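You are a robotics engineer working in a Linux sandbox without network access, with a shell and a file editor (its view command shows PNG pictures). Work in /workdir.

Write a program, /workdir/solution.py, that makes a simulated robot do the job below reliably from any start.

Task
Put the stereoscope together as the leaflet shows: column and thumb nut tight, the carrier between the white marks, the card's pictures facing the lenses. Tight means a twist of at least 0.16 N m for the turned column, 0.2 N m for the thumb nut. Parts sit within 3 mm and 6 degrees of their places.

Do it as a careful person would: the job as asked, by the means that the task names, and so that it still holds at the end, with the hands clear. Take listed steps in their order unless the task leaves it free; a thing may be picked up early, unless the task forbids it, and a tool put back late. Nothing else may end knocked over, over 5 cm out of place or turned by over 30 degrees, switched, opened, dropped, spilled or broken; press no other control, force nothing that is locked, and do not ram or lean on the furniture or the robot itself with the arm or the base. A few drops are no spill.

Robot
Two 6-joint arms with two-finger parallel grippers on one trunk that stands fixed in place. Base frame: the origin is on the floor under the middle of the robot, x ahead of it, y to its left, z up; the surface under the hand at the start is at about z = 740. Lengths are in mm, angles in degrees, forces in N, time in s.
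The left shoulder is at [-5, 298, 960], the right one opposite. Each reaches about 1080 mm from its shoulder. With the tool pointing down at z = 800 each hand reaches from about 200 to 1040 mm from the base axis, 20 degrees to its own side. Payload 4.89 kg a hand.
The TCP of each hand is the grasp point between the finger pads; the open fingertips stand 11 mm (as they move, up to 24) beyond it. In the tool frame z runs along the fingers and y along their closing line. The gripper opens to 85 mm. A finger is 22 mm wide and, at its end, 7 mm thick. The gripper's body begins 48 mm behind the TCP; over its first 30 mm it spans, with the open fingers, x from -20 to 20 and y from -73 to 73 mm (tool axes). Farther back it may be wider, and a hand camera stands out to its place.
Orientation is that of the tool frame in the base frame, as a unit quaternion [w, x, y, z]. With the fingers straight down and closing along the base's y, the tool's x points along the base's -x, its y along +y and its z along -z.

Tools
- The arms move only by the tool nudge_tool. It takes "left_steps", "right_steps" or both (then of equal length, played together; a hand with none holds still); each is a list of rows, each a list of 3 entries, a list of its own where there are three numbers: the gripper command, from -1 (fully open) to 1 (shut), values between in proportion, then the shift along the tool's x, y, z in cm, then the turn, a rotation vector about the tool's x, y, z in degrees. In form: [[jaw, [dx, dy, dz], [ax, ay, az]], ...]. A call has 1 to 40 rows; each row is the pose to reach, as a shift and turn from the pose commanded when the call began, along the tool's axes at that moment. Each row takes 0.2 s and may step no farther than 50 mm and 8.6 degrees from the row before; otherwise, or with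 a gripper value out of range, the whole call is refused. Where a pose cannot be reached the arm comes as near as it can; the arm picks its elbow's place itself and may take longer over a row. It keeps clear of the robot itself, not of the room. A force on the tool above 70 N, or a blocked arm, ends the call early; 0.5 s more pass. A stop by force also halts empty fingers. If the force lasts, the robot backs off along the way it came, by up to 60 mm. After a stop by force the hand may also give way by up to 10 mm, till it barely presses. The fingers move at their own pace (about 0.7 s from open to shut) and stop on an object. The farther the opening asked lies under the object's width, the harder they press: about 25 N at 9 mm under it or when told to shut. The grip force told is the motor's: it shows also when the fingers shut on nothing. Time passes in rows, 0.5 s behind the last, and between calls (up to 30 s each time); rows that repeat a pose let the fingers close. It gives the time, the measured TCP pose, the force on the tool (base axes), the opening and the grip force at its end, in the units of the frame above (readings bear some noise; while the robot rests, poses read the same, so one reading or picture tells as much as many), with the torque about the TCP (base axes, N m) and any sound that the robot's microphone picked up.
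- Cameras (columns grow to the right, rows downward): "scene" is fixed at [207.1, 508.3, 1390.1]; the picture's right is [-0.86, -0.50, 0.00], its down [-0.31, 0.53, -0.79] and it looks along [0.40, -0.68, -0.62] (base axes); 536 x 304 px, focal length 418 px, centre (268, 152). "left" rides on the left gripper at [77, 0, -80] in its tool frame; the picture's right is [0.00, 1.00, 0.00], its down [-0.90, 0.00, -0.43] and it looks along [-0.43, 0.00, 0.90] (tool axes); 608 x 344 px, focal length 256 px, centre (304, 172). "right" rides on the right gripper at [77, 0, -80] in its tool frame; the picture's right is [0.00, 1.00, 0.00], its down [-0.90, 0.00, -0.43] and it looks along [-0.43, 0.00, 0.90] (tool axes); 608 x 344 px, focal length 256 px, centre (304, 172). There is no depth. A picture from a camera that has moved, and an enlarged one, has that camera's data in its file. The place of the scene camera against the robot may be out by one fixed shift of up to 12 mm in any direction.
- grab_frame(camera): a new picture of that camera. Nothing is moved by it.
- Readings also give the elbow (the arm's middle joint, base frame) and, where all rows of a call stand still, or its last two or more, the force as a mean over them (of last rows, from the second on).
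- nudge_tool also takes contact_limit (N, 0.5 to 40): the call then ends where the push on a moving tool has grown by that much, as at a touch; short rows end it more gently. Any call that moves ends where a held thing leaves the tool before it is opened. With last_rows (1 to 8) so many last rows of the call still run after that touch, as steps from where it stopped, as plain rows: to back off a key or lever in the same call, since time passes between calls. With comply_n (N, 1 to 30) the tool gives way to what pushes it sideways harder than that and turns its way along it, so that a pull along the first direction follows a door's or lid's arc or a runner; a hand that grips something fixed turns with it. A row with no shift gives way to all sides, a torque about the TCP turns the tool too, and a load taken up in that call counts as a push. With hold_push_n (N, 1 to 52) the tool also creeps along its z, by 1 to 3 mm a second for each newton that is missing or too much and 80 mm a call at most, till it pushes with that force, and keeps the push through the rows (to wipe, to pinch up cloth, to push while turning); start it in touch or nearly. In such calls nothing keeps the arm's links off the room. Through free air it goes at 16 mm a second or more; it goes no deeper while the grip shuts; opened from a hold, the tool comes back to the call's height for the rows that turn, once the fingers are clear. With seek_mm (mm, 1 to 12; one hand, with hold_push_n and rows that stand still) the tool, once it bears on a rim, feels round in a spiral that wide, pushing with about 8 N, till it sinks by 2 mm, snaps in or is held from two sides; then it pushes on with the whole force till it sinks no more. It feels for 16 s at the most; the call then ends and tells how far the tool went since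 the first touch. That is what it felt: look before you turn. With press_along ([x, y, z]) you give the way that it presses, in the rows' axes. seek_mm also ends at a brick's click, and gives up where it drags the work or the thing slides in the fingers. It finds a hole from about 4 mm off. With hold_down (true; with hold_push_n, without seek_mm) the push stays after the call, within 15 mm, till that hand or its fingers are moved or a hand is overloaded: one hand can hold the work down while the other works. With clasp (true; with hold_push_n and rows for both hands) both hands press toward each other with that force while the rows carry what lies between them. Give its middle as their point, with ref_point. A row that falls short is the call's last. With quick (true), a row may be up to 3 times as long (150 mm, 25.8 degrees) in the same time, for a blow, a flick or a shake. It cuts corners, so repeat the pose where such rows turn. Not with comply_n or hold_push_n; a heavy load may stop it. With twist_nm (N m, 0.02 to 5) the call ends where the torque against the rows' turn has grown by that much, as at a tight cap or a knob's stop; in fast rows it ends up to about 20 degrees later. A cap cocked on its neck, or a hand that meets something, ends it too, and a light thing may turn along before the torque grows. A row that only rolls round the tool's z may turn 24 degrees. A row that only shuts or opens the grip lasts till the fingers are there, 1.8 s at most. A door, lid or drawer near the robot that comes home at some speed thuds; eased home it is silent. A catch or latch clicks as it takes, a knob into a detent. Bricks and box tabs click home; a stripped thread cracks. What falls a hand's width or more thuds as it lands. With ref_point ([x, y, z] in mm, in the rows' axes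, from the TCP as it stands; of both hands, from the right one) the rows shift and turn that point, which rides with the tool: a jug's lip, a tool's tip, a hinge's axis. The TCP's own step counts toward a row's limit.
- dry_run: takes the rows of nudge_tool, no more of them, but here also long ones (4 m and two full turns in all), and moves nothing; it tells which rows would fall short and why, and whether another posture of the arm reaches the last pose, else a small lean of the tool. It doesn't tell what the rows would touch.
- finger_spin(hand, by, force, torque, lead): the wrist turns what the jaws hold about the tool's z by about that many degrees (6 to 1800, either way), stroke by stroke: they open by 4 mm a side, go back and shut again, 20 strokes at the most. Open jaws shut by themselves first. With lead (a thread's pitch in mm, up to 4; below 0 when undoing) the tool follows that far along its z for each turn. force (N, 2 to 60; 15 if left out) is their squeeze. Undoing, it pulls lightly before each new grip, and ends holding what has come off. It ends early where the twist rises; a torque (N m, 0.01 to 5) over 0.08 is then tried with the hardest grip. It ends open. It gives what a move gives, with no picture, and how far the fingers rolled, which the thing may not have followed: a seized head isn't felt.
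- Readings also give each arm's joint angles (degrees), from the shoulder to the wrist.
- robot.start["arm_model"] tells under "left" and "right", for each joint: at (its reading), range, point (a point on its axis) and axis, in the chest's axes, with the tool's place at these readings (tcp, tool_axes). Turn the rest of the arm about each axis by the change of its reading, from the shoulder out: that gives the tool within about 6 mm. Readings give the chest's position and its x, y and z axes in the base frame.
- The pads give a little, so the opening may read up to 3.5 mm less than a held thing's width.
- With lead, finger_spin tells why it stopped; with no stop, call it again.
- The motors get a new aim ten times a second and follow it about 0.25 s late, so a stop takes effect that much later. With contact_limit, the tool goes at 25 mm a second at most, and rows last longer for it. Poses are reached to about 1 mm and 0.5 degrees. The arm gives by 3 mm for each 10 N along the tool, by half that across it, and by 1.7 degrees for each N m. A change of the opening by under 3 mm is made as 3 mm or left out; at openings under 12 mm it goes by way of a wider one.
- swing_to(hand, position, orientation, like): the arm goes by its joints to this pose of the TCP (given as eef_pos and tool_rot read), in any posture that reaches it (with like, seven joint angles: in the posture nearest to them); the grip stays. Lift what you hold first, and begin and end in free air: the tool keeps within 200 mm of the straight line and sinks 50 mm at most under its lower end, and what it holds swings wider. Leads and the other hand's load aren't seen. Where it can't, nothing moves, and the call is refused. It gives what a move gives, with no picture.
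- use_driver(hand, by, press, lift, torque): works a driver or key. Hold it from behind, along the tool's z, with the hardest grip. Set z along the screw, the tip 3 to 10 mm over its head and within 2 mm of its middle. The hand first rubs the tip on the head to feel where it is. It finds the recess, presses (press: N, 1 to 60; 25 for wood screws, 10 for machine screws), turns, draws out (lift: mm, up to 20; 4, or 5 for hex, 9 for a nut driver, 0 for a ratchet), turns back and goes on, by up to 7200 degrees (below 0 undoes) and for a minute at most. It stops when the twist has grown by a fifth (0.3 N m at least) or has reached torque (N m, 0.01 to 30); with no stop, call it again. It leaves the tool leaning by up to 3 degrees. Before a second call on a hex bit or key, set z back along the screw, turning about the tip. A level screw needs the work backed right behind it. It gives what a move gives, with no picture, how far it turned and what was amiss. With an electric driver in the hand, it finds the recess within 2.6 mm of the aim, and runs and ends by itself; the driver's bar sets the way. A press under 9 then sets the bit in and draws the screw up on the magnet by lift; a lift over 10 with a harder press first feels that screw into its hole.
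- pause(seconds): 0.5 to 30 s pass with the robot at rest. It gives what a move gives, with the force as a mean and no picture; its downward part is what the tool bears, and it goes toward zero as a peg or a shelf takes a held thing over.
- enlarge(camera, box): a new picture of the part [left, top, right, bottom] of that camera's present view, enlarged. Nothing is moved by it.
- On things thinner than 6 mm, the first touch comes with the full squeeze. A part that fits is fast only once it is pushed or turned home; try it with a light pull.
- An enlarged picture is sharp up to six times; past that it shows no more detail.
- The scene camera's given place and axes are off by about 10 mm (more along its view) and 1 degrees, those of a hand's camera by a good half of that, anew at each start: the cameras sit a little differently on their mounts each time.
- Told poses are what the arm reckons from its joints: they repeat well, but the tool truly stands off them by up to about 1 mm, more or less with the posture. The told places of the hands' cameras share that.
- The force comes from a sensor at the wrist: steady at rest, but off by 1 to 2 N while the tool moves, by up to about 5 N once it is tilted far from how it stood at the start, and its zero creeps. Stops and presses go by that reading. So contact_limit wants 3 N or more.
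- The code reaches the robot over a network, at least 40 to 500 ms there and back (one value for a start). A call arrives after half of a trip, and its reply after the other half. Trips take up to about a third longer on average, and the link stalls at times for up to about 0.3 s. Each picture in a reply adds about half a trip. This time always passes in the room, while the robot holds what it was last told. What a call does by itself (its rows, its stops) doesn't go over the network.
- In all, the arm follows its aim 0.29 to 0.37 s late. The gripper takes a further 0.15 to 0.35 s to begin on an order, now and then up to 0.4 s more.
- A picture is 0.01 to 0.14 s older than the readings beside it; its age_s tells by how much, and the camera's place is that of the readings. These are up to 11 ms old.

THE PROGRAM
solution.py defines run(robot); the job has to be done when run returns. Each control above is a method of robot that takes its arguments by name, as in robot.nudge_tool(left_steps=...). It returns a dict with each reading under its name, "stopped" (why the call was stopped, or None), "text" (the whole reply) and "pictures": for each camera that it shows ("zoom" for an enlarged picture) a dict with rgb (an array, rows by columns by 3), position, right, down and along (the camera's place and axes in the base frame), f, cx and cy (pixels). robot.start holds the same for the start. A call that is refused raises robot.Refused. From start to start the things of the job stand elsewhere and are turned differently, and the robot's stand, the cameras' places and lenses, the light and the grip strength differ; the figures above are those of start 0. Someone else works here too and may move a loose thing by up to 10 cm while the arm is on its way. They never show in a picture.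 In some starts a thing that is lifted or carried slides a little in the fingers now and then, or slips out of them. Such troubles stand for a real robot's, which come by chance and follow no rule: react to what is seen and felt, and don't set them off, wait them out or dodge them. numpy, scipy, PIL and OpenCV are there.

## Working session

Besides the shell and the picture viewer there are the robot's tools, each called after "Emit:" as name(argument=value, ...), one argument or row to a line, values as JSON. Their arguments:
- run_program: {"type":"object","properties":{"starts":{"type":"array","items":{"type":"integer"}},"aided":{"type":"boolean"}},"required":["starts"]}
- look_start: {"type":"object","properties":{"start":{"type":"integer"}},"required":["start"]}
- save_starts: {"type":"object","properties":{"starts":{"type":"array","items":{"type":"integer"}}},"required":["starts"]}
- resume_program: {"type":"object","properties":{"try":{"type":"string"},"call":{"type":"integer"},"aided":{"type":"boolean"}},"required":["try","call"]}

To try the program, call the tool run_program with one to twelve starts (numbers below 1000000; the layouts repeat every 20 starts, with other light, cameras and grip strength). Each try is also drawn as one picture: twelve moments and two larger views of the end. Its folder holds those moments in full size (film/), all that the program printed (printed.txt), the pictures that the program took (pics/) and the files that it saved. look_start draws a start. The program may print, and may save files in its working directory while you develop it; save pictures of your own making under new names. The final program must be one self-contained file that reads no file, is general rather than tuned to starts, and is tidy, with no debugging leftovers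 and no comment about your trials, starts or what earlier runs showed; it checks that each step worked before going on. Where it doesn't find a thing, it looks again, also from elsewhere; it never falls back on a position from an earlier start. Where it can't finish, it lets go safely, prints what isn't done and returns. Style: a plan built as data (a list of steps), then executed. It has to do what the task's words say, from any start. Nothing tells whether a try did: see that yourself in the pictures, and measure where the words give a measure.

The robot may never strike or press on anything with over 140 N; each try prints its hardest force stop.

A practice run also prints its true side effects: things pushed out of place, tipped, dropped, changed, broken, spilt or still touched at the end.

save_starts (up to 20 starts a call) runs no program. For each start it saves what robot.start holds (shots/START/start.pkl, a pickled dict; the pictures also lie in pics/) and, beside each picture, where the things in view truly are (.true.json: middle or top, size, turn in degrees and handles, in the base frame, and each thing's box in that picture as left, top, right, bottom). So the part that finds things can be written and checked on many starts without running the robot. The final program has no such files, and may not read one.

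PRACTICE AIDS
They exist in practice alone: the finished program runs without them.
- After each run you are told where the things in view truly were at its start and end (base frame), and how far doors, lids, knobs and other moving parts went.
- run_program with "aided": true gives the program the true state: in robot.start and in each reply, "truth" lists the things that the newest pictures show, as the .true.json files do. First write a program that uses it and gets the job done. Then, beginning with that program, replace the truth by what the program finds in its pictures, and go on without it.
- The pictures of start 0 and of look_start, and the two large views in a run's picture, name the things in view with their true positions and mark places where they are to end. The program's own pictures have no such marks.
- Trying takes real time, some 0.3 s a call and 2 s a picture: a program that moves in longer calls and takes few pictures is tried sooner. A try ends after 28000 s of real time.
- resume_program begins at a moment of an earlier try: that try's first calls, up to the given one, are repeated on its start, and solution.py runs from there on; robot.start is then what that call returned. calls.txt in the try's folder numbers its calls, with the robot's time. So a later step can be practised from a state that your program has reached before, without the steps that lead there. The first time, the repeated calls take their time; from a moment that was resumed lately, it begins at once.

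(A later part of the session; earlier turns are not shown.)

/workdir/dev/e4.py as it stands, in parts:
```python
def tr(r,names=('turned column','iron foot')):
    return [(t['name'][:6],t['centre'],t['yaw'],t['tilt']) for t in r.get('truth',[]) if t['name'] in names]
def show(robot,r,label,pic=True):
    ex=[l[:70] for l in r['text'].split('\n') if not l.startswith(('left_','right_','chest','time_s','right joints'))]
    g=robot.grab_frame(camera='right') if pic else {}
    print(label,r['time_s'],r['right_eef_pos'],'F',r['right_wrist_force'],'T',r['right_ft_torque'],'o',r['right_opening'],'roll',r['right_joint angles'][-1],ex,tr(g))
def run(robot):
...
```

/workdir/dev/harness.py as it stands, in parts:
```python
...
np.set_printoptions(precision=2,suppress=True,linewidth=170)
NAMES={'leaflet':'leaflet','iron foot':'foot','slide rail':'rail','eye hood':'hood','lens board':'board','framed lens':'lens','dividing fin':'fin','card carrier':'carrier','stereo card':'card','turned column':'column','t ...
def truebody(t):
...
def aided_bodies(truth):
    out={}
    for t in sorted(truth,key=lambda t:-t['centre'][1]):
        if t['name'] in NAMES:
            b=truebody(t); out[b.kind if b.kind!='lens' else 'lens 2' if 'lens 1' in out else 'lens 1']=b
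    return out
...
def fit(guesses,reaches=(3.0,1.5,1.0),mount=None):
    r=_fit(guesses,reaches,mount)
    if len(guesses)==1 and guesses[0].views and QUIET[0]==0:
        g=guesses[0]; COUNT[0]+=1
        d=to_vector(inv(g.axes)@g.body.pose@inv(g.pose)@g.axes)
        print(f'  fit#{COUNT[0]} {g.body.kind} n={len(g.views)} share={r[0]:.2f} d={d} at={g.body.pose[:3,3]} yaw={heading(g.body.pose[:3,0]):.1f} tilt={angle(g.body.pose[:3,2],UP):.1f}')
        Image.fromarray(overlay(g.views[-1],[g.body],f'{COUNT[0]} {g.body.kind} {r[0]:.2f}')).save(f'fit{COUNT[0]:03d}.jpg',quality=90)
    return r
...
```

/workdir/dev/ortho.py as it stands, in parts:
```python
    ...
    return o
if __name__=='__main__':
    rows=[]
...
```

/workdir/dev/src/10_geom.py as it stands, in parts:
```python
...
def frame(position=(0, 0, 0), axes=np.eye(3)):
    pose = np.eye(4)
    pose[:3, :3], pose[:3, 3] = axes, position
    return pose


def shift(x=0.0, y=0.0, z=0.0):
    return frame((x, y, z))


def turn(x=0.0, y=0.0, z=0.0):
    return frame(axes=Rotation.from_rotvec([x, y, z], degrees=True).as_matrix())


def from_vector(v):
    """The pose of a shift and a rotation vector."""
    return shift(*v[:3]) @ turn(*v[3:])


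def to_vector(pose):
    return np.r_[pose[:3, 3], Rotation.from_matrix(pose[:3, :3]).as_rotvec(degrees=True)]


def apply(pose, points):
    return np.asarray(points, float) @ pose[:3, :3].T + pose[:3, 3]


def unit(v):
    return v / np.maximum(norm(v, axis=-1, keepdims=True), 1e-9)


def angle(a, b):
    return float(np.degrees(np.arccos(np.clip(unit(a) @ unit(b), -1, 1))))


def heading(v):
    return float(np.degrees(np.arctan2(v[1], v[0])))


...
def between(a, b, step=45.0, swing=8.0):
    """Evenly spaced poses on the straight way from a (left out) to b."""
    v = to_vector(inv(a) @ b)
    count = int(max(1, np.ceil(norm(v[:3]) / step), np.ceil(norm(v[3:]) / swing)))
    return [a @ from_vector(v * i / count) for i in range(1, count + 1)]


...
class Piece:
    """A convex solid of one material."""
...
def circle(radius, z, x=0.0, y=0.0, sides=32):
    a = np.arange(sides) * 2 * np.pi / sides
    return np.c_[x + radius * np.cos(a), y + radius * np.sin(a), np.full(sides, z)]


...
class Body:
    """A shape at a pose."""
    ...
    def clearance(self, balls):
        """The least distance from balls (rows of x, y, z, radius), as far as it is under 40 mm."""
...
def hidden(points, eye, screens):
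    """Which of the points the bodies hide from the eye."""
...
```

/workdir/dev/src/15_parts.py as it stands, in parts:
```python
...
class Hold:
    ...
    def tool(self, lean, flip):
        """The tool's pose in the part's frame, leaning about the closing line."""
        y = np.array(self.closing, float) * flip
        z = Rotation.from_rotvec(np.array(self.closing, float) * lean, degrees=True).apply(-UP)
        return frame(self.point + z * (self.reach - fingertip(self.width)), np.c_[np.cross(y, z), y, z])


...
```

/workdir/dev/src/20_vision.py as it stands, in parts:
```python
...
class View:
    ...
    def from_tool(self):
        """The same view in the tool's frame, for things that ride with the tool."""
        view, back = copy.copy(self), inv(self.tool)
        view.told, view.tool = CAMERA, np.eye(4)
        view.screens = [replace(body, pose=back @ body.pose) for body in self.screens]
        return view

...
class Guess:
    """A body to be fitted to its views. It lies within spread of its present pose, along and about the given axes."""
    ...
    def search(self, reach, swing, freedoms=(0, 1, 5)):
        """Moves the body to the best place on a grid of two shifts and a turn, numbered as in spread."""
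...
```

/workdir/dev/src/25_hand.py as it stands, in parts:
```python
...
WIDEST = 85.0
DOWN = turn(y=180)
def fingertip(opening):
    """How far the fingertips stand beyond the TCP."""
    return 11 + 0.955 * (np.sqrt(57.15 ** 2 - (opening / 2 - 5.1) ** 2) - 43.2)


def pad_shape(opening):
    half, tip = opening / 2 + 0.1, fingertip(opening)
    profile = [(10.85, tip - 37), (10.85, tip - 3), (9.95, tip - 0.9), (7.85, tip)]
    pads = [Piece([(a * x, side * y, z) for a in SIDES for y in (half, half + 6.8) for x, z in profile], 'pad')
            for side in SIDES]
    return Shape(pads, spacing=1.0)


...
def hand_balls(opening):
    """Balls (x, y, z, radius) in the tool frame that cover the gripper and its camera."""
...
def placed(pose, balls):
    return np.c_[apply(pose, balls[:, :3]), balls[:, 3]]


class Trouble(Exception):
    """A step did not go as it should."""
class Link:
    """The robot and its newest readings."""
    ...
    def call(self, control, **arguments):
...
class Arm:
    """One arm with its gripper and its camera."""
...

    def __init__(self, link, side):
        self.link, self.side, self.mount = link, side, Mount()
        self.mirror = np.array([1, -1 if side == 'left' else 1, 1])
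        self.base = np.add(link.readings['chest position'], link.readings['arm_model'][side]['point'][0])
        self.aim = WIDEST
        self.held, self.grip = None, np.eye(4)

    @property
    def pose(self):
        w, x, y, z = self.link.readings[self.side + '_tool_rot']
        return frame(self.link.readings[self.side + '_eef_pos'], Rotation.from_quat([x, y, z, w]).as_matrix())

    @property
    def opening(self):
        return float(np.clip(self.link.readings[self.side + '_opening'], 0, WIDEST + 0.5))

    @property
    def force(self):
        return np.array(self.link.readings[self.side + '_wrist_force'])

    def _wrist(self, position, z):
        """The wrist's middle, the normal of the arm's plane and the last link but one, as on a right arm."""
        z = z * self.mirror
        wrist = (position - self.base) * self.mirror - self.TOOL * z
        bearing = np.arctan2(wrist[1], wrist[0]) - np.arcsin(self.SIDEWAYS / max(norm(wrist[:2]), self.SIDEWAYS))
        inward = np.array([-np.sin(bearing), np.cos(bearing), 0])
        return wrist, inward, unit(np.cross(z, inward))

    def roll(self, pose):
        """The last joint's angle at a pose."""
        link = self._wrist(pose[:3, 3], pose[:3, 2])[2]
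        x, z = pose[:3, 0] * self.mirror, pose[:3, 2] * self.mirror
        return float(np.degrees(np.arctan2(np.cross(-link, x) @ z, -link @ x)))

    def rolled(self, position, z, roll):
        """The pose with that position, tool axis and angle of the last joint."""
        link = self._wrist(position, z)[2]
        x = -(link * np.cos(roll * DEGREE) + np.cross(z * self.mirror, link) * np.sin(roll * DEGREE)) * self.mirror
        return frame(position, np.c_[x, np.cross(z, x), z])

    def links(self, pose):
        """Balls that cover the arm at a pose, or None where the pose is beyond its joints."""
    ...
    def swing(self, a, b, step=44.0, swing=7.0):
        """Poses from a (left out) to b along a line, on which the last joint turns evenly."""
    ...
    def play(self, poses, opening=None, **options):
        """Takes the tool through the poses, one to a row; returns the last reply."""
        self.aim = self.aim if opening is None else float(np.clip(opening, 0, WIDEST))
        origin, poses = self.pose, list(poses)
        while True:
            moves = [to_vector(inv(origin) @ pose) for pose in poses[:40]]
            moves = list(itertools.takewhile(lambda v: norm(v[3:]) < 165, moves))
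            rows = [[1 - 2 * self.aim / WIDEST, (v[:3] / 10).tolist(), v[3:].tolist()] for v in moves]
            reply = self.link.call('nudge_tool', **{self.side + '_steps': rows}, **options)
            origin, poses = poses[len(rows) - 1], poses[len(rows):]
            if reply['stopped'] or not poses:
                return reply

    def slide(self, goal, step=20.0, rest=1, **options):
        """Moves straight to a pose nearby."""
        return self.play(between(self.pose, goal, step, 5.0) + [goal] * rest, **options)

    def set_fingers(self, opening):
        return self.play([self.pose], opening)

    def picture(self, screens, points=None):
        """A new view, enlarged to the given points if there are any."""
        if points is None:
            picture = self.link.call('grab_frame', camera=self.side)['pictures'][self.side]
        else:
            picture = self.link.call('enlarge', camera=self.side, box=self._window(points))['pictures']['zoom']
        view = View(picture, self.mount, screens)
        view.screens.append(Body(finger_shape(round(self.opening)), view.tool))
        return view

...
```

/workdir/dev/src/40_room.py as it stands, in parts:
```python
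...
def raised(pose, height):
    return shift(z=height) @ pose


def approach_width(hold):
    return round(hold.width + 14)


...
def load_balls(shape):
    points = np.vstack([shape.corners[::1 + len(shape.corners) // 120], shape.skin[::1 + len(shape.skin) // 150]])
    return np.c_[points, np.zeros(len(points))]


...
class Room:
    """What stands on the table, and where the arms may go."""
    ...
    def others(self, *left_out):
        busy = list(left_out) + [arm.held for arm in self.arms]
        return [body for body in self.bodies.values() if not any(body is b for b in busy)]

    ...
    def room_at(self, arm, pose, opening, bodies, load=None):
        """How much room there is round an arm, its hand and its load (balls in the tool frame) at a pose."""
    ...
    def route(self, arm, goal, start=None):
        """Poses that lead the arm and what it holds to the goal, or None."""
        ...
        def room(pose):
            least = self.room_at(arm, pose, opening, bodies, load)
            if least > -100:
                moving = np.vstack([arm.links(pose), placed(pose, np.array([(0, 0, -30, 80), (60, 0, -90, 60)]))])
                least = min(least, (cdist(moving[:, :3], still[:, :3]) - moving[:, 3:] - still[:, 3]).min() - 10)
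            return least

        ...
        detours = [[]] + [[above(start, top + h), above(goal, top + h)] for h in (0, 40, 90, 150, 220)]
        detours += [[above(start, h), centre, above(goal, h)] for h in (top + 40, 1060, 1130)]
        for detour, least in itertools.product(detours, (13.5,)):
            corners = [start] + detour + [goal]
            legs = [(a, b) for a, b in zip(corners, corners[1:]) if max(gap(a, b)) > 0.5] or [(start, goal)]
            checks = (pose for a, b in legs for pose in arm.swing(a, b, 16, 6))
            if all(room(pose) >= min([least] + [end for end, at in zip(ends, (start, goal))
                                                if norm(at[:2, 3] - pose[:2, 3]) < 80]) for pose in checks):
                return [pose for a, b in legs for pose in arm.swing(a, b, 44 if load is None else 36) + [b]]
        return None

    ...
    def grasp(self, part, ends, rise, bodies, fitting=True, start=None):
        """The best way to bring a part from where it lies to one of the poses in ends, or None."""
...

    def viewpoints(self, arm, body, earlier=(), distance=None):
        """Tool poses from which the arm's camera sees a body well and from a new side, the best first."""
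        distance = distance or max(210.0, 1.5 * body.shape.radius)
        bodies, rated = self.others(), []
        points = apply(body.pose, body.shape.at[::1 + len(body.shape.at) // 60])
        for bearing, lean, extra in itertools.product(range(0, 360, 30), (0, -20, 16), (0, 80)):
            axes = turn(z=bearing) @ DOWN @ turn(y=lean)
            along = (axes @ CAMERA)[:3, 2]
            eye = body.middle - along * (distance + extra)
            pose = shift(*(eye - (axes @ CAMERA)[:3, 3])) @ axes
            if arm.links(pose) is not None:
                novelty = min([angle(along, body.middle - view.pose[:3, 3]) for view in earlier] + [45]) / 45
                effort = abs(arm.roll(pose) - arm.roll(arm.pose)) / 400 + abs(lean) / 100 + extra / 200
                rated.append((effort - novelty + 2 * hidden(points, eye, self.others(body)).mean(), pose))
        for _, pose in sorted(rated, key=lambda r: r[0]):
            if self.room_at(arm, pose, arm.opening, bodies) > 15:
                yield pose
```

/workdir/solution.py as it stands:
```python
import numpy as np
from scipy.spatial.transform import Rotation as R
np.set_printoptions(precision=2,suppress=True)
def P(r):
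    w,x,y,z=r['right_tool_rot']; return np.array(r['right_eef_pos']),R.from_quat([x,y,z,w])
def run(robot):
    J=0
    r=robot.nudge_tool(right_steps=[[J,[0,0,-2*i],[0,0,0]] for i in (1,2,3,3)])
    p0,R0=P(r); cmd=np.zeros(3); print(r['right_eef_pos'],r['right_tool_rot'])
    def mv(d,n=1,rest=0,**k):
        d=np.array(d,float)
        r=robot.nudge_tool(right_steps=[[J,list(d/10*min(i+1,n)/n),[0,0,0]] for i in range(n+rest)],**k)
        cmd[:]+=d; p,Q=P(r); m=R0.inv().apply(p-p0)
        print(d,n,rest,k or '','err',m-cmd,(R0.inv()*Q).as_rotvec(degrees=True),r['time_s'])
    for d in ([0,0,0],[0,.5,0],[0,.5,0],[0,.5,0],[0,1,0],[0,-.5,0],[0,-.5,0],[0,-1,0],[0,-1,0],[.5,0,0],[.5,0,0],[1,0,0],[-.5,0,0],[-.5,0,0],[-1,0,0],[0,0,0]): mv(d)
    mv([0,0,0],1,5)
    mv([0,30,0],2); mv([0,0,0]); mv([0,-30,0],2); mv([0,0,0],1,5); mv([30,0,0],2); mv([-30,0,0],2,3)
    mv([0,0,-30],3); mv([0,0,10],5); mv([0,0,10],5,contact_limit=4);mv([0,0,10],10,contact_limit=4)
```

```bash
cd /workdir && python3 - <<'EOF'
import re
p='dev/src/25_hand.py'; s=open(p).read()
s=s.replace('''    def set_fingers(self, opening):
        return self.play([self.pose], opening)
''','''    def settle(self, goal, point=np.eye(4)):
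        """Corrects the pose until a point that rides with the tool is where the goal puts it."""
        for _ in range(4):
            distance, twist = gap(self.pose @ point, goal @ point)
            if distance < 0.4 and twist < 0.3:
                break
            self.slide(goal, 3.0)

    def set_fingers(self, opening):
        return self.play([self.pose], opening)
''')
s=s.replace('''    def _wrist(self''','''    @property
    def twist(self):
        """The torque that works against a clockwise turn of a tool that points down."""
        return self.link.readings[self.side + '_ft_torque'][2]

    def _wrist(self''')
open(p,'w').write(s)
p='dev/src/40_room.py'; s=open(p).read()
i=s.index('    def viewpoints')
s=s[:i]+'''    def viewpoints(self, arm, points, earlier=()):
        """Tool poses from which the arm's camera sees the points well and from a new side, the best first."""
        middle = (points.min(0) + points.max(0)) / 2
        distance = max(210.0, 1.5 * norm(points - middle, axis=1).max())
        bodies, rated = self.others(), []
        for bearing, lean, extra in itertools.product(range(0, 360, 30), (0, -20, 16), (0, 80)):
            axes = turn(z=bearing) @ DOWN @ turn(y=lean)
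            along = (axes @ CAMERA)[:3, 2]
            eye = middle - along * (distance + extra)
            pose = shift(*(eye - (axes @ CAMERA)[:3, 3])) @ axes
            if arm.links(pose) is not None:
                novelty = min([min(angle(along, middle - (tool @ CAMERA)[:3, 3]), 45) / 75
                               + min(gap(tool, pose)[1], 120) / 200 for tool in earlier] + [1.2])
                effort = abs(arm.roll(pose) - arm.roll(arm.pose)) / 400 + abs(lean) / 100 + extra / 200
                rated.append((effort - novelty + 2 * hidden(points, eye, bodies).mean(), pose))
        load = None if arm.held is None else placed(arm.grip, load_balls(arm.held.shape))
        for _, pose in sorted(rated, key=lambda r: r[0]):
            if self.room_at(arm, pose, arm.opening, bodies, load) > 15:
                yield pose
'''
s=s.replace("arm.swing(a, b, 44 if load is None else 36) + [b]]","arm.swing(a, b, *((44, 14) if load is None else (36, 7))) + [b]]")
open(p,'w').write(s)
EOF
cat > dev/src/50_job.py <<'EOF'
# ----------------------------------------------------------------------------------------------------------------
# The work
# ----------------------------------------------------------------------------------------------------------------

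STANDING = (5, 5, 0.6, 0.15, 0.15, 5)
LEANING = (5, 5, 0.6, 2, 2, 5)
MOUNTED = (5, 5, 1.0, 0.5, 0.5, 5)
FREE = (5, 5, 5, 4, 4, 5)
IN_HAND = (3, 0.4, 3, 0.8, 4, 0.8)
PARKED = dict(left=shift(380, 380, 1130) @ DOWN, right=shift(380, -360, 1130) @ DOWN)


def sights(body, near=None, radius=45.0):
    """Points just off a body's upper skin: all over it, or round a place."""
    shape = body.shape
    points, normals = apply(body.pose, shape.skin + shape.skin_normals), shape.skin_normals @ body.pose[2, :3]
    keep = (normals > -0.5) & (near is None or norm(points[:, :2] - near[:2], axis=1) < radius)
    return points[keep][::1 + keep.sum() // 120]


class Bench:
    """Looking, moving, taking and setting down."""

    def __init__(self, robot):
        self.link = Link(robot)
        self.right, self.left = Arm(self.link, 'right'), Arm(self.link, 'left')
        self.room = Room([self.right, self.left])
        self.bodies = self.room.bodies
        self.pad_views = dict(left=[], right=[])

    def park(self, arm):
        if gap(arm.pose, PARKED[arm.side])[0] > 20:
            self.follow(arm, self.room.route(arm, PARKED[arm.side]))

    def follow(self, arm, route):
        if route is None:
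            raise Trouble(f'there is no free way for the {arm.side} arm')
        reply = arm.play(route + route[-1:], quick=arm.held is None)
        if reply['stopped']:
            raise Trouble(f'the {arm.side} arm was stopped: {reply["stopped"]}')
        if gap(arm.pose, route[-1])[0] > 6:
            raise Trouble(f'the {arm.side} arm fell short')

    def travel(self, arm, goal):
        self.park(self.left if arm is self.right else self.right)
        self.follow(arm, self.room.route(arm, goal))

    def picture(self, arm, points=None, margin=8.0):
        """A view of the points from where the hand is."""
        if points is not None:
            points = np.vstack([points + (a * margin, b * margin, 0) for a in SIDES for b in SIDES])
        view = arm.picture(list(self.bodies.values()), points)
        if arm.held is not None:
            arm.held.pose = view.tool @ arm.grip
            view.screens = [replace(body) if body is arm.held else body for body in view.screens]
        return view

    def calibrate(self, arm):
        """Finds how the camera sits, from the finger pads at two openings."""
        for opening in (30, 70):
            arm.set_fingers(opening)
            pads = Body(pad_shape(arm.opening), arm.pose)
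            view = arm.picture([], apply(pads.pose, np.vstack([pads.shape.corners + (0, s * 12, s * 8) for s in SIDES])))
            view = view.from_tool()
            view.screens = []
            self.pad_views[arm.side].append(Guess(replace(pads, pose=np.eye(4)), [view], (0.02, 0.05, 0.05, 0.02, 0.02, 0.02)))
        return fit(self.pad_views[arm.side], (14, 10, 7, 5, 3, 2, 1.5, 1, 0.7), arm.mount)

    def look_round(self, arm, points, count, earlier=()):
        """Views of the points from that many sides, other than those of the earlier tool poses."""
        views = []
        self.park(self.left if arm is self.right else self.right)
        for _ in range(count):
            poses = self.room.viewpoints(arm, points, list(earlier) + [view.tool for view in views])
            routes = (self.room.route(arm, pose) for pose in itertools.islice(poses, 8))
            self.follow(arm, next((route for route in routes if route), None))
            views.append(self.picture(arm, points, margin=12))
        return views

    def locate(self, body, views, spread=STANDING, reach=6.0):
        """Fits a body that is expected within reach of its pose; returns the share of its outline that was found."""
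        guess = Guess(body, views, spread)
        if reach > 3:
            guess.search(reach, 0 if TURNS.get(body.kind, 1) > 2 and body.pose[2, 2] > 0.9
                         else min(10.0, reach / body.shape.radius / DEGREE))
        return fit([guess], (2.0, 1.2, 0.8))[0]

    def fit_in_hand(self, arm, view, start, reach=2.0):
        """The pose in the hand that a view shows for the held part, and the share of its outline that was found."""
        part, view = replace(arm.held, pose=start.copy()), view.from_tool()
        view.screens = view.screens[-1:]
        guess = Guess(part, [view], IN_HAND, shift(z=fingertip(arm.opening) - 6))
        if reach > 3:
            guess.search(reach, 8, (0, 2, 4))
        share = fit([guess], (2.0, 1.2, 0.8))[0]
        return part.pose, share

    def check_grip(self, arm, view):
        """Compares the held part with how it looked when it was taken, and follows it if it has slid."""
        seen, share = self.fit_in_hand(arm, view, arm.seen)
        if share < 0.8 * arm.share:
            seen, share = max((seen, share), self.fit_in_hand(arm, view, arm.seen, 10), key=lambda r: r[1])
        if share < 0.5 * arm.share:
            raise Trouble(f'the {arm.held.kind} is not in the hand as it was taken')
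        distance, twist = gap(seen, arm.seen)
        print('   grip change', to_vector(inv(arm.seen) @ seen), round(share, 2))
        if distance > 1.0 or twist > 1.0:
            arm.grip, arm.seen = seen @ inv(arm.seen) @ arm.grip, seen

    def take(self, part, grasp):
        arm, opening = grasp.arm, approach_width(grasp.hold)
        part.pose = grasp.start
        spread = LEANING if part.kind in ('lens', 'card') else STANDING
        views = self.look_round(arm, sights(part), 1, [part.pose @ grasp.tool])
        self.locate(part, views, spread)
        self.travel(arm, part.pose @ grasp.tool @ shift(z=-Room.HOVER))
        arm.set_fingers(opening)
        views.append(self.picture(arm, sights(part)))
        self.locate(part, views, spread, 2)
        goal = part.pose @ grasp.tool
        arm.play(between(arm.pose, goal @ shift(z=-20), 8) + between(goal @ shift(z=-20), goal, 2.5) + [goal], contact_limit=5)
        arm.settle(goal)
        views.append(self.picture(arm, sights(part)))
        self.locate(part, views, spread, 2)
        arm.set_fingers(0)
        view = self.picture(arm, sights(part))
        miss = to_vector(inv(part.pose @ grasp.tool) @ view.tool)
        print('   took', part.kind, 'opening', arm.opening, 'miss', miss, 'force', arm.force)
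        arm.held, arm.grip = part, inv(grasp.tool @ from_vector(miss * (1, 0, 1, 0, 1, 0)))
        arm.seen, arm.share = self.fit_in_hand(arm, view, arm.grip)
        arm.slide(raised(arm.pose, 40), step=8)

    def release(self, arm, hold):
        arm.held.pose = arm.pose @ arm.grip
        arm.set_fingers(approach_width(hold))
        arm.held = None
        arm.slide(arm.pose @ shift(z=-Room.HOVER))

    def lower(self, arm, seat, depth):
        """Lowers the held part by depth onto its seat, until it touches; returns how far above the seat it is."""
        start = raised(seat, depth + 2.5) @ inv(arm.grip)
        arm.slide(start, 4)
        arm.settle(start, arm.grip)
        middle = np.linspace(depth - 5, 3, int(max(0, np.ceil((depth - 8) / 2.2))))
        heights = np.r_[np.arange(depth + 1.5, depth - 4.5, -1), middle, np.arange(2, -4, -1)]
        heights = np.minimum.accumulate(heights)
        before = arm.pose
        arm.play([raised(before, h - depth - 2.5) for h in heights], contact_limit=3.5)
        print('   lowered', to_vector(inv(seat) @ arm.pose @ arm.grip), 'from', to_vector(inv(seat) @ before @ arm.grip)[:3])
        return (arm.pose @ arm.grip)[2, 3] - seat[2, 3]

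    def feel(self, arm, seat):
        """Feels round for the way in."""
        arm.play([arm.pose] * 2, hold_push_n=6, seek_mm=3, press_along=(-UP @ arm.pose[:3, :3]).tolist())
        print('   felt', to_vector(inv(seat) @ arm.pose @ arm.grip))
        return (arm.pose @ arm.grip)[2, 3] - seat[2, 3]

    def screw(self, arm, hold, twist, rolls):
        """Turns the held part clockwise, stroke by stroke, until it takes the twist."""
        axis, zero = (arm.pose @ arm.grip)[:2, 3], arm.twist
        centre = inv(arm.pose) @ frame((*axis, arm.pose[2, 3]), arm.pose[:3, :3])
        turned = 0.0

        def stroke(by, pace, **options):
            start, count = arm.pose @ centre, int(np.ceil(abs(by) / pace))
            rows = [[1 - 2 * arm.aim / WIDEST, [0, 0, 0], [0, 0, by * i / count]] for i in range(1, count + 1)]
            return self.link.call('nudge_tool', right_steps=rows, **options)

        for _ in range(8):
            start = arm.roll(arm.pose)
            reply = stroke(rolls[1] - start, 12, hold_push_n=10, twist_nm=0.14, ref_point=centre[:3, 3].tolist())
            while reply['stopped'] and arm.twist - zero < twist + 0.12 and arm.roll(arm.pose) < rolls[1]:
                stroke(5, 2.5, hold_push_n=12)
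            turned += arm.roll(arm.pose) - start
            print('   turned', turned, 'twist', arm.twist - zero, 'z', arm.pose[2, 3])
            if arm.twist - zero >= twist + 0.12:
                return
            arm.set_fingers(approach_width(hold))
            height = arm.pose[2, 3]
            stroke(rolls[0] - arm.roll(arm.pose), 23.5)
            arm.settle(arm.rolled(np.r_[axis, height], -UP, rolls[0]))
            centre, zero = np.eye(4), arm.twist
            arm.set_fingers(0)
        raise Trouble('it does not get tight')
EOF
cat > dev/e6.py <<'EOF'
def aided_survey(b,robot):
    truth={}
    def note():
        for t in b.link.readings.get('truth',[]): truth[(t['name'],tuple(t['centre']))]=t
    note(); pics=[]
    b.park(b.left); R=b.right
    b.travel(R,shift(430,-380,1090)@DOWN); print(b.calibrate(R),to_vector(R.mount.pose))
    for x,y in ((430,-380),(700,-380),(700,-150),(640,80),(430,80),(430,-150)):
        b.travel(R,shift(x,y,1090)@DOWN@turn(y=0 if x<500 else 12))
        r=b.link.call('grab_frame',camera='right'); note(); pics.append(dict(r['pictures']['right'],opening=R.opening))
    pickle.dump(dict(start=robot.start,pics=pics,mount=R.mount.pose,truth=list(truth.values())),open('survey.pkl','wb'))
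    b.bodies.update(aided_bodies(truth.values()))
    if 'leaflet' not in b.bodies: b.bodies['leaflet']=Body(SHAPES['leaflet'],shift(950,-230,740),'leaflet')
def choose_heading(b):
    best=[]
    for h in range(0,360,30):
        bodies={k:replace(v) for k,v in b.bodies.items()}; total=0
        for st in PLAN:
            part=bodies[st.part]; seat=seat_of(bodies,st,h)
            g=b.room.grasp(part,[seat],st.depth+12,[v for v in bodies.values() if v is not part])
            total+=g.cost if g and g.arm is b.right else 10
            part.pose=seat
        best.append((round(total,2),h))
    print(sorted(best)); return min(best)[1]
def seat_of(bodies,st,h):
    seat=bodies[st.base].pose@shift(*st.seat)
    return shift(*seat[:3,3])@turn(z=h) if st.part=='rail' else seat
def do_step(b,st,h,error=(0,0)):
    R=b.right; part,base=b.bodies[st.part],b.bodies[st.base]
    print('=====',st.part,'t',b.link.readings['time_s'],'call',COUNT[1])
    spot=seat_of(b.bodies,st,h)[:3,3]
    pts=sights(base,spot,70 if st.base in('foot','board') else 110 if st.base=='carrier' else 50)
    bviews=b.look_round(R,pts,3 if st.base=='foot' else 2)
    spread=STANDING if st.base=='foot' else MOUNTED
    b.locate(base,bviews,spread)
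    if st.base=='foot':
        print(fit(b.pad_views['right']+[Guess(base,bviews,STANDING)],(1.5,1,.7),R.mount),to_vector(R.mount.pose),base.pose[:3,3])
    seat=seat_of(b.bodies,st,h)
    g=b.room.grasp(part,[seat],st.depth+12,b.room.others(part)); print(g.cost,g.arm.side,g.hold.point,g.hold.reach,'lean',angle(g.tool[:3,2],-UP))
    b.take(part,g)
    rel=inv(base.pose)@g.end
    if st.twist:
        rel=inv(base.pose)@R.rolled((g.end@g.tool)[:3,3],-UP,-160)@inv(g.tool)
    b.travel(R,raised(base.pose@rel,st.depth+14)@inv(R.grip))
    part.pose=R.pose@R.grip
    v=b.picture(R,np.vstack([sights(part,None if st.part!='rail' else spot,70),sights(base,spot,30)]))
    b.check_grip(R,v)
    old=base.pose.copy(); b.locate(base,bviews+[v],spread,2)
    seat=shift(*(base.pose@rel)[:3,3])@turn(z=heading((base.pose@rel)[:3,0]))@shift(*error)
    snapshot(b,'hover_'+st.part,h=h,seat=seat,hold=HOLDS[part.kind].index(g.hold))
    finish_step(b,st,seat,g.hold)
def finish_step(b,st,seat,hold):
    R=b.right; part,base=b.bodies[st.part],b.bodies[st.base]
    left=b.lower(R,seat,st.depth)
    allowed=7 if st.twist else 2.5
    if left>allowed:
        left=b.feel(R,seat)
        if left>allowed: raise Trouble('not in')
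    if st.twist: b.screw(R,hold,st.twist,(-160,160))
    b.release(R,hold)
    if st.twist: part.pose=seat
    v=b.picture(R,sights(part)); b.locate(part,[v],MOUNTED,2)
    print('   truth',[(t['name'],t['centre'],t['yaw'],t['tilt']) for t in b.link.readings.get('truth',[]) if NAMES.get(t['name']) in (part.kind,base.kind)])
def run(robot):
    b=Bench(robot)
    aided_survey(b,robot)
    t=time.time(); h=choose_heading(b); print('heading',h,time.time()-t)
    for st in PLAN:
        snapshot(b,'before_'+st.part,h=h)
        do_step(b,st,h)
EOF
cat >> dev/harness.py <<'EOF'
def snapshot(b,label,**extra):
    st=dict(bodies={k:(v.kind,v.pose) for k,v in b.bodies.items()},wall=b.room.wall,count=list(COUNT),extra=extra,
        arms={a.side:dict(mount=a.mount.pose,aim=a.aim,grip=a.grip,seen=getattr(a,'seen',None),share=getattr(a,'share',None),held=[k for k,v in b.bodies.items() if v is a.held]) for a in b.room.arms})
    pickle.dump(st,open(f'state_{COUNT[1]:03d}_{label.replace(" ","")}.pkl','wb'))
def restore(robot,cls,blob):
    st=pickle.loads(blob)
    robot.start=dict(st['start'],**{k:v for k,v in robot.start.items() if k!='pictures'})
    b=cls(robot); COUNT[:]=st['count']; b.room.wall=st['wall']
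    b.bodies.update({k:Body(SHAPES[kind],pose,kind) for k,(kind,pose) in st['bodies'].items()})
    for a in b.room.arms:
        s=st['arms'][a.side]; a.mount.pose,a.aim,a.grip,a.seen,a.share=s['mount'],s['aim'],s['grip'],s['seen'],s['share']; a.held=b.bodies[s['held'][0]] if s['held'] else None
    return b,st['extra']
EOF
cat > dev/mk.py <<'EOF'
# mk.py experiment.py [state.pkl]  -> solution.py
import sys,glob,pickle,numpy as np
s=''.join(open(f).read() for f in sorted(glob.glob('/workdir/dev/src/[0-9]*.py')))+open('/workdir/dev/harness.py').read()
for a in sys.argv[1:]:
    if a.endswith('.py'): s+=open(a).read()
    else:
        st=pickle.load(open(a,'rb'))
        s0=pickle.load(open('/workdir/shots/0/start.pkl','rb'))
        start=pickle.load(open(a.rsplit('/',1)[0]+'/survey.pkl','rb'))['start'] if 'start' not in st else st['start']
        st['start']=dict(arm_model=start['arm_model'],pictures={k:dict(v,rgb=np.zeros(v['rgb'].shape[:2]+(0,),np.uint8)) for k,v in start['pictures'].items()})
        s+=f'\nBLOB={pickle.dumps(st)!r}\n'
open('/workdir/solution.py','w').write(s); compile(s,'s','exec')
EOF
python3 dev/mk.py dev/e6.py
```

```text
(no output)
```

```bash
cd /workdir && cat > dev/fake.py <<'EOF'
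"""Kinematic stand-in for the robot (development only). usage: fake.py layout [options]"""
import sys,os,pickle,json,runpy,time,glob
import numpy as np, cv2
from scipy.spatial.transform import Rotation
G={}; exec(compile(''.join(open(f).read() for f in sorted(glob.glob('/workdir/dev/src/[12]*.py'))),'fakesrc','exec'),G); globals().update({k:v for k,v in G.items() if not k.startswith('__')})
NAMES={'leaflet':'leaflet','iron foot':'foot','slide rail':'rail','eye hood':'hood','lens board':'board','framed lens':'lens','dividing fin':'fin','card carrier':'carrier','stereo card':'card','turned column':'column','thumb nut':'nut','slotted holder':'holder'}
BACK={v:k for k,v in NAMES.items()}
COL=dict(wood=(85,48,32),brass=(150,112,40),iron=(52,48,48),steel=(190,190,190),tin=(205,200,195),felt=(95,25,28),card=(170,125,70),beech=(160,120,75),paper=(190,185,170),pad=(28,28,28))
def layout(s):
    T={}
    for f in glob.glob(f'/workdir/shots/{s%20}/pics/000_*.true.json'):
        for t in json.load(open(f))['things']: T[(t['name'],tuple(t['centre']))]=t
    f=f'/workdir/dev/truth{s%20}.json'
    if os.path.exists(f):
        for t in json.load(open(f)): T[(t['name'],tuple(t['centre']))]=t
    out=[]
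    for t in T.values():
        if t['name'] in NAMES:
            k=NAMES[t['name']]; sh=SHAPES[k]; P=shift(*t['centre'])@turn(z=t['yaw']+(90 if k in('holder','leaflet') else 0))
            if t['tilt']>45: P=P@turn(y=t['tilt'])
            P=P@shift(*-sh.middle); low=apply(P,sh.corners)[:,2].min()
            out.append(Body(sh,shift(z=(746 if k in('lens','card') else 740)-low)@P,k))
    ks=[b.kind for b in out]
    if 'holder' not in ks: out.append(Body(SHAPES['holder'],out[ks.index('card')].pose@shift(-35,0,-6),'holder'))
    if 'leaflet' not in ks:
        r=out[ks.index('rail')].pose[:3,3]; out.append(Body(SHAPES['leaflet'],shift(max(r[0]+45,870),-230,740),'leaflet'))
    return out
class Fake:
    class Refused(Exception): pass
    def __init__(s,n,events=()):
        s.rng=np.random.default_rng(n); s.bodies=layout(n); st=pickle.load(open(f'/workdir/shots/{n%20}/start.pkl','rb'))
        s.wall={4:-625,6:-625,5:-675,17:-675}.get(n%20,-575); s.t=0; s.calls=0; s.pics=0; s.events=list(events); s.fixed={}; s.turned={}; s.warn=set()
        s.start=st; link=Link(s); s.arms={k:Arm(link,k) for k in('left','right')}
        s.pose={k:a.pose for k,a in s.arms.items()}; s.open=dict(left=85.,right=85.); s.held=dict(left=None,right=None); s.grip={}; s.tz=0
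        s.mount={k:from_vector(s.rng.normal(size=6)*[3,3,3,.3,.3,.3]) for k in s.pose}
        s.start=dict(st,**s.reply()); s.start['pictures']=dict(st['pictures'],**{k:s.render(k) for k in s.pose})
    def reply(s,stopped=None,**k):
        s.calls+=1; s.t+=0.5; r=dict(stopped=stopped,text=str(stopped or ''),time_s=round(s.t,1),pictures={})
        for a,p in s.pose.items():
            x,y,z,w=Rotation.from_matrix(p[:3,:3]).as_quat()
            r.update({a+'_eef_pos':p[:3,3].round(1).tolist(),a+'_tool_rot':np.round([w,x,y,z],3).tolist(),a+'_opening':round(s.open[a],1),a+'_wrist_force':[0,0,0],a+'_ft_torque':[0,0,s.tz]})
        r['truth']=[dict(name=BACK[b.kind],centre=b.middle.round().tolist(),tilt=round(angle(b.pose[:3,2],UP)),yaw=round(heading(b.pose[:3,1])-90-(90 if b.kind in('holder','leaflet') else 0))) for b in s.bodies]
        r.update(k); return r
    def render(s,side,box=None):
        p0=s.start['pictures'][side]; f,c=p0['f'],np.array([304.,172.])
        if box: z=608/(box[2]-box[0]); f,c=f*z,(c-box[:2])*z
        told=s.pose[side]@CAMERA; cam=told@s.mount[side]; back=inv(cam); S=2
        im=np.zeros((344*S,608*S,3),np.uint8); im[:]=(112,114,116)
        def draw(pts,col):
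            L=apply(back,pts)
            if (L[:,2]<5).any():
                out=[]
                for a,b in zip(L,np.roll(L,-1,0)):
                    if a[2]>=5: out.append(a)
                    if (a[2]>=5)!=(b[2]>=5): out.append(a+(b-a)*(5-a[2])/(b[2]-a[2]))
                if len(out)<3: return
                L=np.array(out)
            px=np.clip((c+f*L[:,:2]/L[:,2:])*S-.5,-1e5,1e5); cv2.fillConvexPoly(im,np.rint(px*16).astype(np.int32),tuple(map(float,col)),8,4)
        draw(np.array([(0,s.wall,740),(1400,s.wall,740),(1400,s.wall,1800),(0,s.wall,1800)]),(120,138,112))
        items=[]; h=s.open[side]/2; tip=fingertip(2*h)
        fingers=Body(type('S',(),dict(pieces=[p for p in pad_pieces(h,tip)])),s.pose[side])
        for b in s.bodies+[fingers]:
            eye=apply(inv(b.pose),cam[:3,3])
            for p in b.shape.pieces:
                top=apply(b.pose,p.points)[:,2]
                items.append(((round(top.min()/2),-norm(p.middle-eye)) if b is not fingers else (top.min()/2+(4 if s.held[side] else 0),0),b,p,eye))
        for _,b,p,eye in sorted(items,key=lambda i:i[0]):
            for t,n in zip(p.triangles,p.normals):
                if n@(eye-t[0])>0:
                    col=np.array(COL[p.material],float)
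                    if p.material=='card' and n[0]>0.5: col=np.array([60.,60,60])
                    draw(apply(b.pose,t),np.clip(col*(0.8+0.38*(b.pose[:3,:3]@n)@unit(np.array([-.4,.3,.8]))),0,255))
            if b.kind=='rail' and p is b.shape.pieces[0] and eye[2]>12:
                for x in(80,120): draw(apply(b.pose,[(x-1,-15,12),(x+1,-15,12),(x+1,15,12),(x-1,15,12)]),(230,230,230))
                draw(apply(b.pose,circle(4.5,12)),(20,15,10))
        im=cv2.resize(im,(608,344),interpolation=cv2.INTER_AREA).astype(float)+s.rng.normal(0,2,(344,608,3)); s.pics+=1
        return dict(rgb=np.clip(im,0,255).astype(np.uint8),position=told[:3,3].tolist(),right=told[:3,0].tolist(),down=told[:3,1].tolist(),along=told[:3,2].tolist(),f=f,cx=c[0],cy=c[1])
    def grab_frame(s,camera): return s.reply(pictures={camera:s.render(camera)})
    def enlarge(s,camera,box):
        assert 0<=box[0]<box[2]<=608 and 0<=box[1]<box[3]<=344,box
        return s.reply(pictures={'zoom':s.render(camera,box)})
    def pause(s,seconds): s.t+=seconds; return s.reply()
    def seats(s,part):
        for st in PLAN:
            if st.part.split()[0]==part.kind:
                for b in s.bodies:
                    if b.kind==st.base: yield st,b,b.pose@shift(*st.seat)
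    def floor(s,part,pose,slack=1.0):
        """how far the part is above what stops it"""
        for st,b,seat in s.seats(part):
            d=norm((pose-seat)[:2,3]); h=pose[2,3]-seat[2,3]
            if d<12 and -20<h<st.depth+30 and pose[2,2]>.98:
                if d>slack and h>st.depth-1.6: return h-st.depth,None
                return h-(max(0,3.6-s.turned.get(part.kind,0)/288) if st.twist else 0),(st,b,seat)
        return apply(pose,part.shape.corners)[:,2].min()-740,None
    def say(s,m):
        if m not in s.warn: s.warn.add(m); print('FAKE:',m,'call',s.calls)
    def nudge_tool(s,left_steps=None,right_steps=None,contact_limit=None,quick=False,hold_push_n=None,seek_mm=None,twist_nm=None,ref_point=(0,0,0),press_along=None,**k):
        side='left' if left_steps else 'right'; rows=left_steps or right_steps; json.dumps(rows); assert not k,k
        if not 1<=len(rows)<=40: raise s.Refused('rows')
        o=s.pose[side]; ref=shift(*ref_point); poses=[o@ref@from_vector(np.r_[np.array(r[1])*10,r[2]])@inv(ref) for r in rows]
        for a,b,r in zip([o]+poses,poses,rows):
            v=to_vector(inv(a)@b); m=3 if quick else 1
            if norm(v[:3])>50*m or norm(v[3:])>(max(24,8.6*m) if norm(v[3:5])<.01 else 8.6*m) or abs(r[0])>1: raise s.Refused(f'step {v}')
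        stopped=None; s.t+=0.5; drop=0
        for p,r in zip(poses,rows):
            s.t+=0.2; part=s.held[side]; p=shift(z=-drop)@p; was=s.pose[side]
            if abs(s.arms[side].roll(p))>175: s.say('roll limit'); break
            if part is not None:
                h,on=s.floor(part,p@s.grip[side],4 if seek_mm else 3 if hold_push_n else 1)
                if on and (h<on[0].depth-2 or seek_mm):
                    d=(on[2]-p@s.grip[side])[:2,3]; p=shift(*d)@p
                if hold_push_n and on and on[0].twist:
                    dz=to_vector(inv(was)@p)[5]; s.turned[part.kind]=s.turned.get(part.kind,0)+dz; s.tz=round(.03+max(0,s.turned[part.kind]-1037)*.013,2)
                    if twist_nm and s.tz>twist_nm: stopped='the torque grew by the amount asked'
                if h<0 or hold_push_n:
                    p=shift(z=-h)@p; drop+=h
                    if contact_limit: stopped='the force on the tool changed by as much as was asked'
                    elif h<-2 and not hold_push_n: s.say(f'{part.kind} pressed by {h:.1f}')
                part.pose=p@s.grip[side]
                for b in s.bodies:
                    if b is not part and not(on or any(b is q for _,q,_ in s.seats(part))) and b.kind!='holder' and norm(b.middle-part.middle)<b.shape.radius+part.shape.radius:
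                        if b.shape.distance(apply(inv(b.pose)@part.pose,part.shape.skin[::7])).min()<-.7: s.say(f'{part.kind} hits {b.kind}')
            s.pose[side]=p; want=42.5*(1-r[0])
            if abs(want-s.open[side])>1: s.fingers(side,want)
            balls=placed(p,hand_balls(round(s.open[side]))); L=s.arms[side].links(p)
            if L is None: s.say('beyond the joints')
            else: balls=np.vstack([balls,L])
            if (balls[:,2]-balls[:,3]).min()<739.5: s.say('hand hits table')
            if (balls[:,1]-balls[:,3]).min()<s.wall: s.say('arm hits wall')
            for b in s.bodies:
                if b is not s.held[side] and b.clearance(balls)<-1.2:
                    s.say(f'hand hits {b.kind}')
                    if contact_limit: stopped='the force on the tool changed by as much as was asked'
            for e in list(s.events):
                m=e(s,side)
                if m: s.events.remove(e); stopped=m if isinstance(m,str) else stopped
            if stopped: break
        if seek_mm: stopped='it sank and bears again'; s.t+=3
        if not stopped and s.held[side] is None: s.pose[side]=s.pose[side]@from_vector(s.rng.normal(size=6)*[.25,.25,.2,.03,.03,.03])
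        return s.reply(stopped)
    def fingers(s,side,want):
        p=s.pose[side]; part=s.held[side]
        if part is not None:
            if want>s.open[side]:
                s.held[side]=None; s.open[side]=want; s.tz=0; s.t+=1; h,on=s.floor(part,part.pose,3)
                if h>6: s.say(f'{part.kind} let go {h:.0f} above its rest')
                part.pose=shift(z=-h)@part.pose
                if on: part.pose=shift(*on[2][:2,3],part.pose[2,3])@turn(z=heading(part.pose[:3,0])); s.fixed[id(part)]=on[0].part
            return
        s.t+=1
        if want<s.open[side]:
            tip=fingertip(min(s.open[side],want+20))
            for b in s.bodies:
                q=apply(inv(p)@b.pose,np.vstack([b.shape.skin,b.shape.at])); q=q[(abs(q[:,0])<11)&(q[:,2]<tip)&(q[:,2]>tip-37)&(abs(q[:,1])<s.open[side]/2+.5)]
                if len(q)>3 and np.ptp(q[:,1])>want:
                    b.pose=p@shift(y=-(q[:,1].max()+q[:,1].min())/2)@inv(p)@b.pose
                    s.held[side],s.grip[side],s.open[side]=b,inv(p)@b.pose,max(.5,np.ptp(q[:,1])-1); s.fixed.pop(id(b),0); return
        s.open[side]=want
def pad_pieces(h,tip):
    for sd in SIDES:
        yield Piece([(a*x,sd*y,z) for a in SIDES for y in (h+.1,h+6.9) for x,z in [(10.85,tip-37),(10.85,tip-3),(9.95,tip-.9),(7.85,tip)]],'pad')
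if __name__=='__main__':
    os.makedirs(f'/tmp/fake{sys.argv[1]}',exist_ok=True); os.chdir(f'/tmp/fake{sys.argv[1]}')
    ev=[]
    if len(sys.argv)>3:
        exec(open('/workdir/dev/events.py').read()); ev=[eval(a) for a in sys.argv[3:]]
    r=Fake(int(sys.argv[1]),ev); t=time.time()
    try: runpy.run_path(sys.argv[2])['run'](r)
    finally: print('FAKE END',sys.argv[1],'placed',len(r.fixed),'sim',round(r.t),'calls',r.calls,'pics',r.pics,'cpu',round(time.time()-t),sorted(r.warn))
EOF
python3 dev/fake.py 1 /workdir/solution.py 2>&1 | cut -c1-200 | grep -v '^  call' | tail -70
```

```text
Traceback (most recent call last):
  File "/workdir/dev/fake.py", line 168, in <module>
    r=Fake(int(sys.argv[1]),ev); t=time.time()
  File "/workdir/dev/fake.py", line 36, in __init__
    s.start=dict(st,**s.reply()); s.start['pictures']=dict(st['pictures'],**{k:s.render(k) for k in s.pose})
                                                                               ~~~~~~~~^^^
  File "/workdir/dev/fake.py", line 45, in render
    p0=s.start['pictures'][side]; f,c=p0['f'],np.array([304.,172.])
       ~~~~~~~~~~~~~~~~~~~^^^^^^
KeyError: 'left'
```

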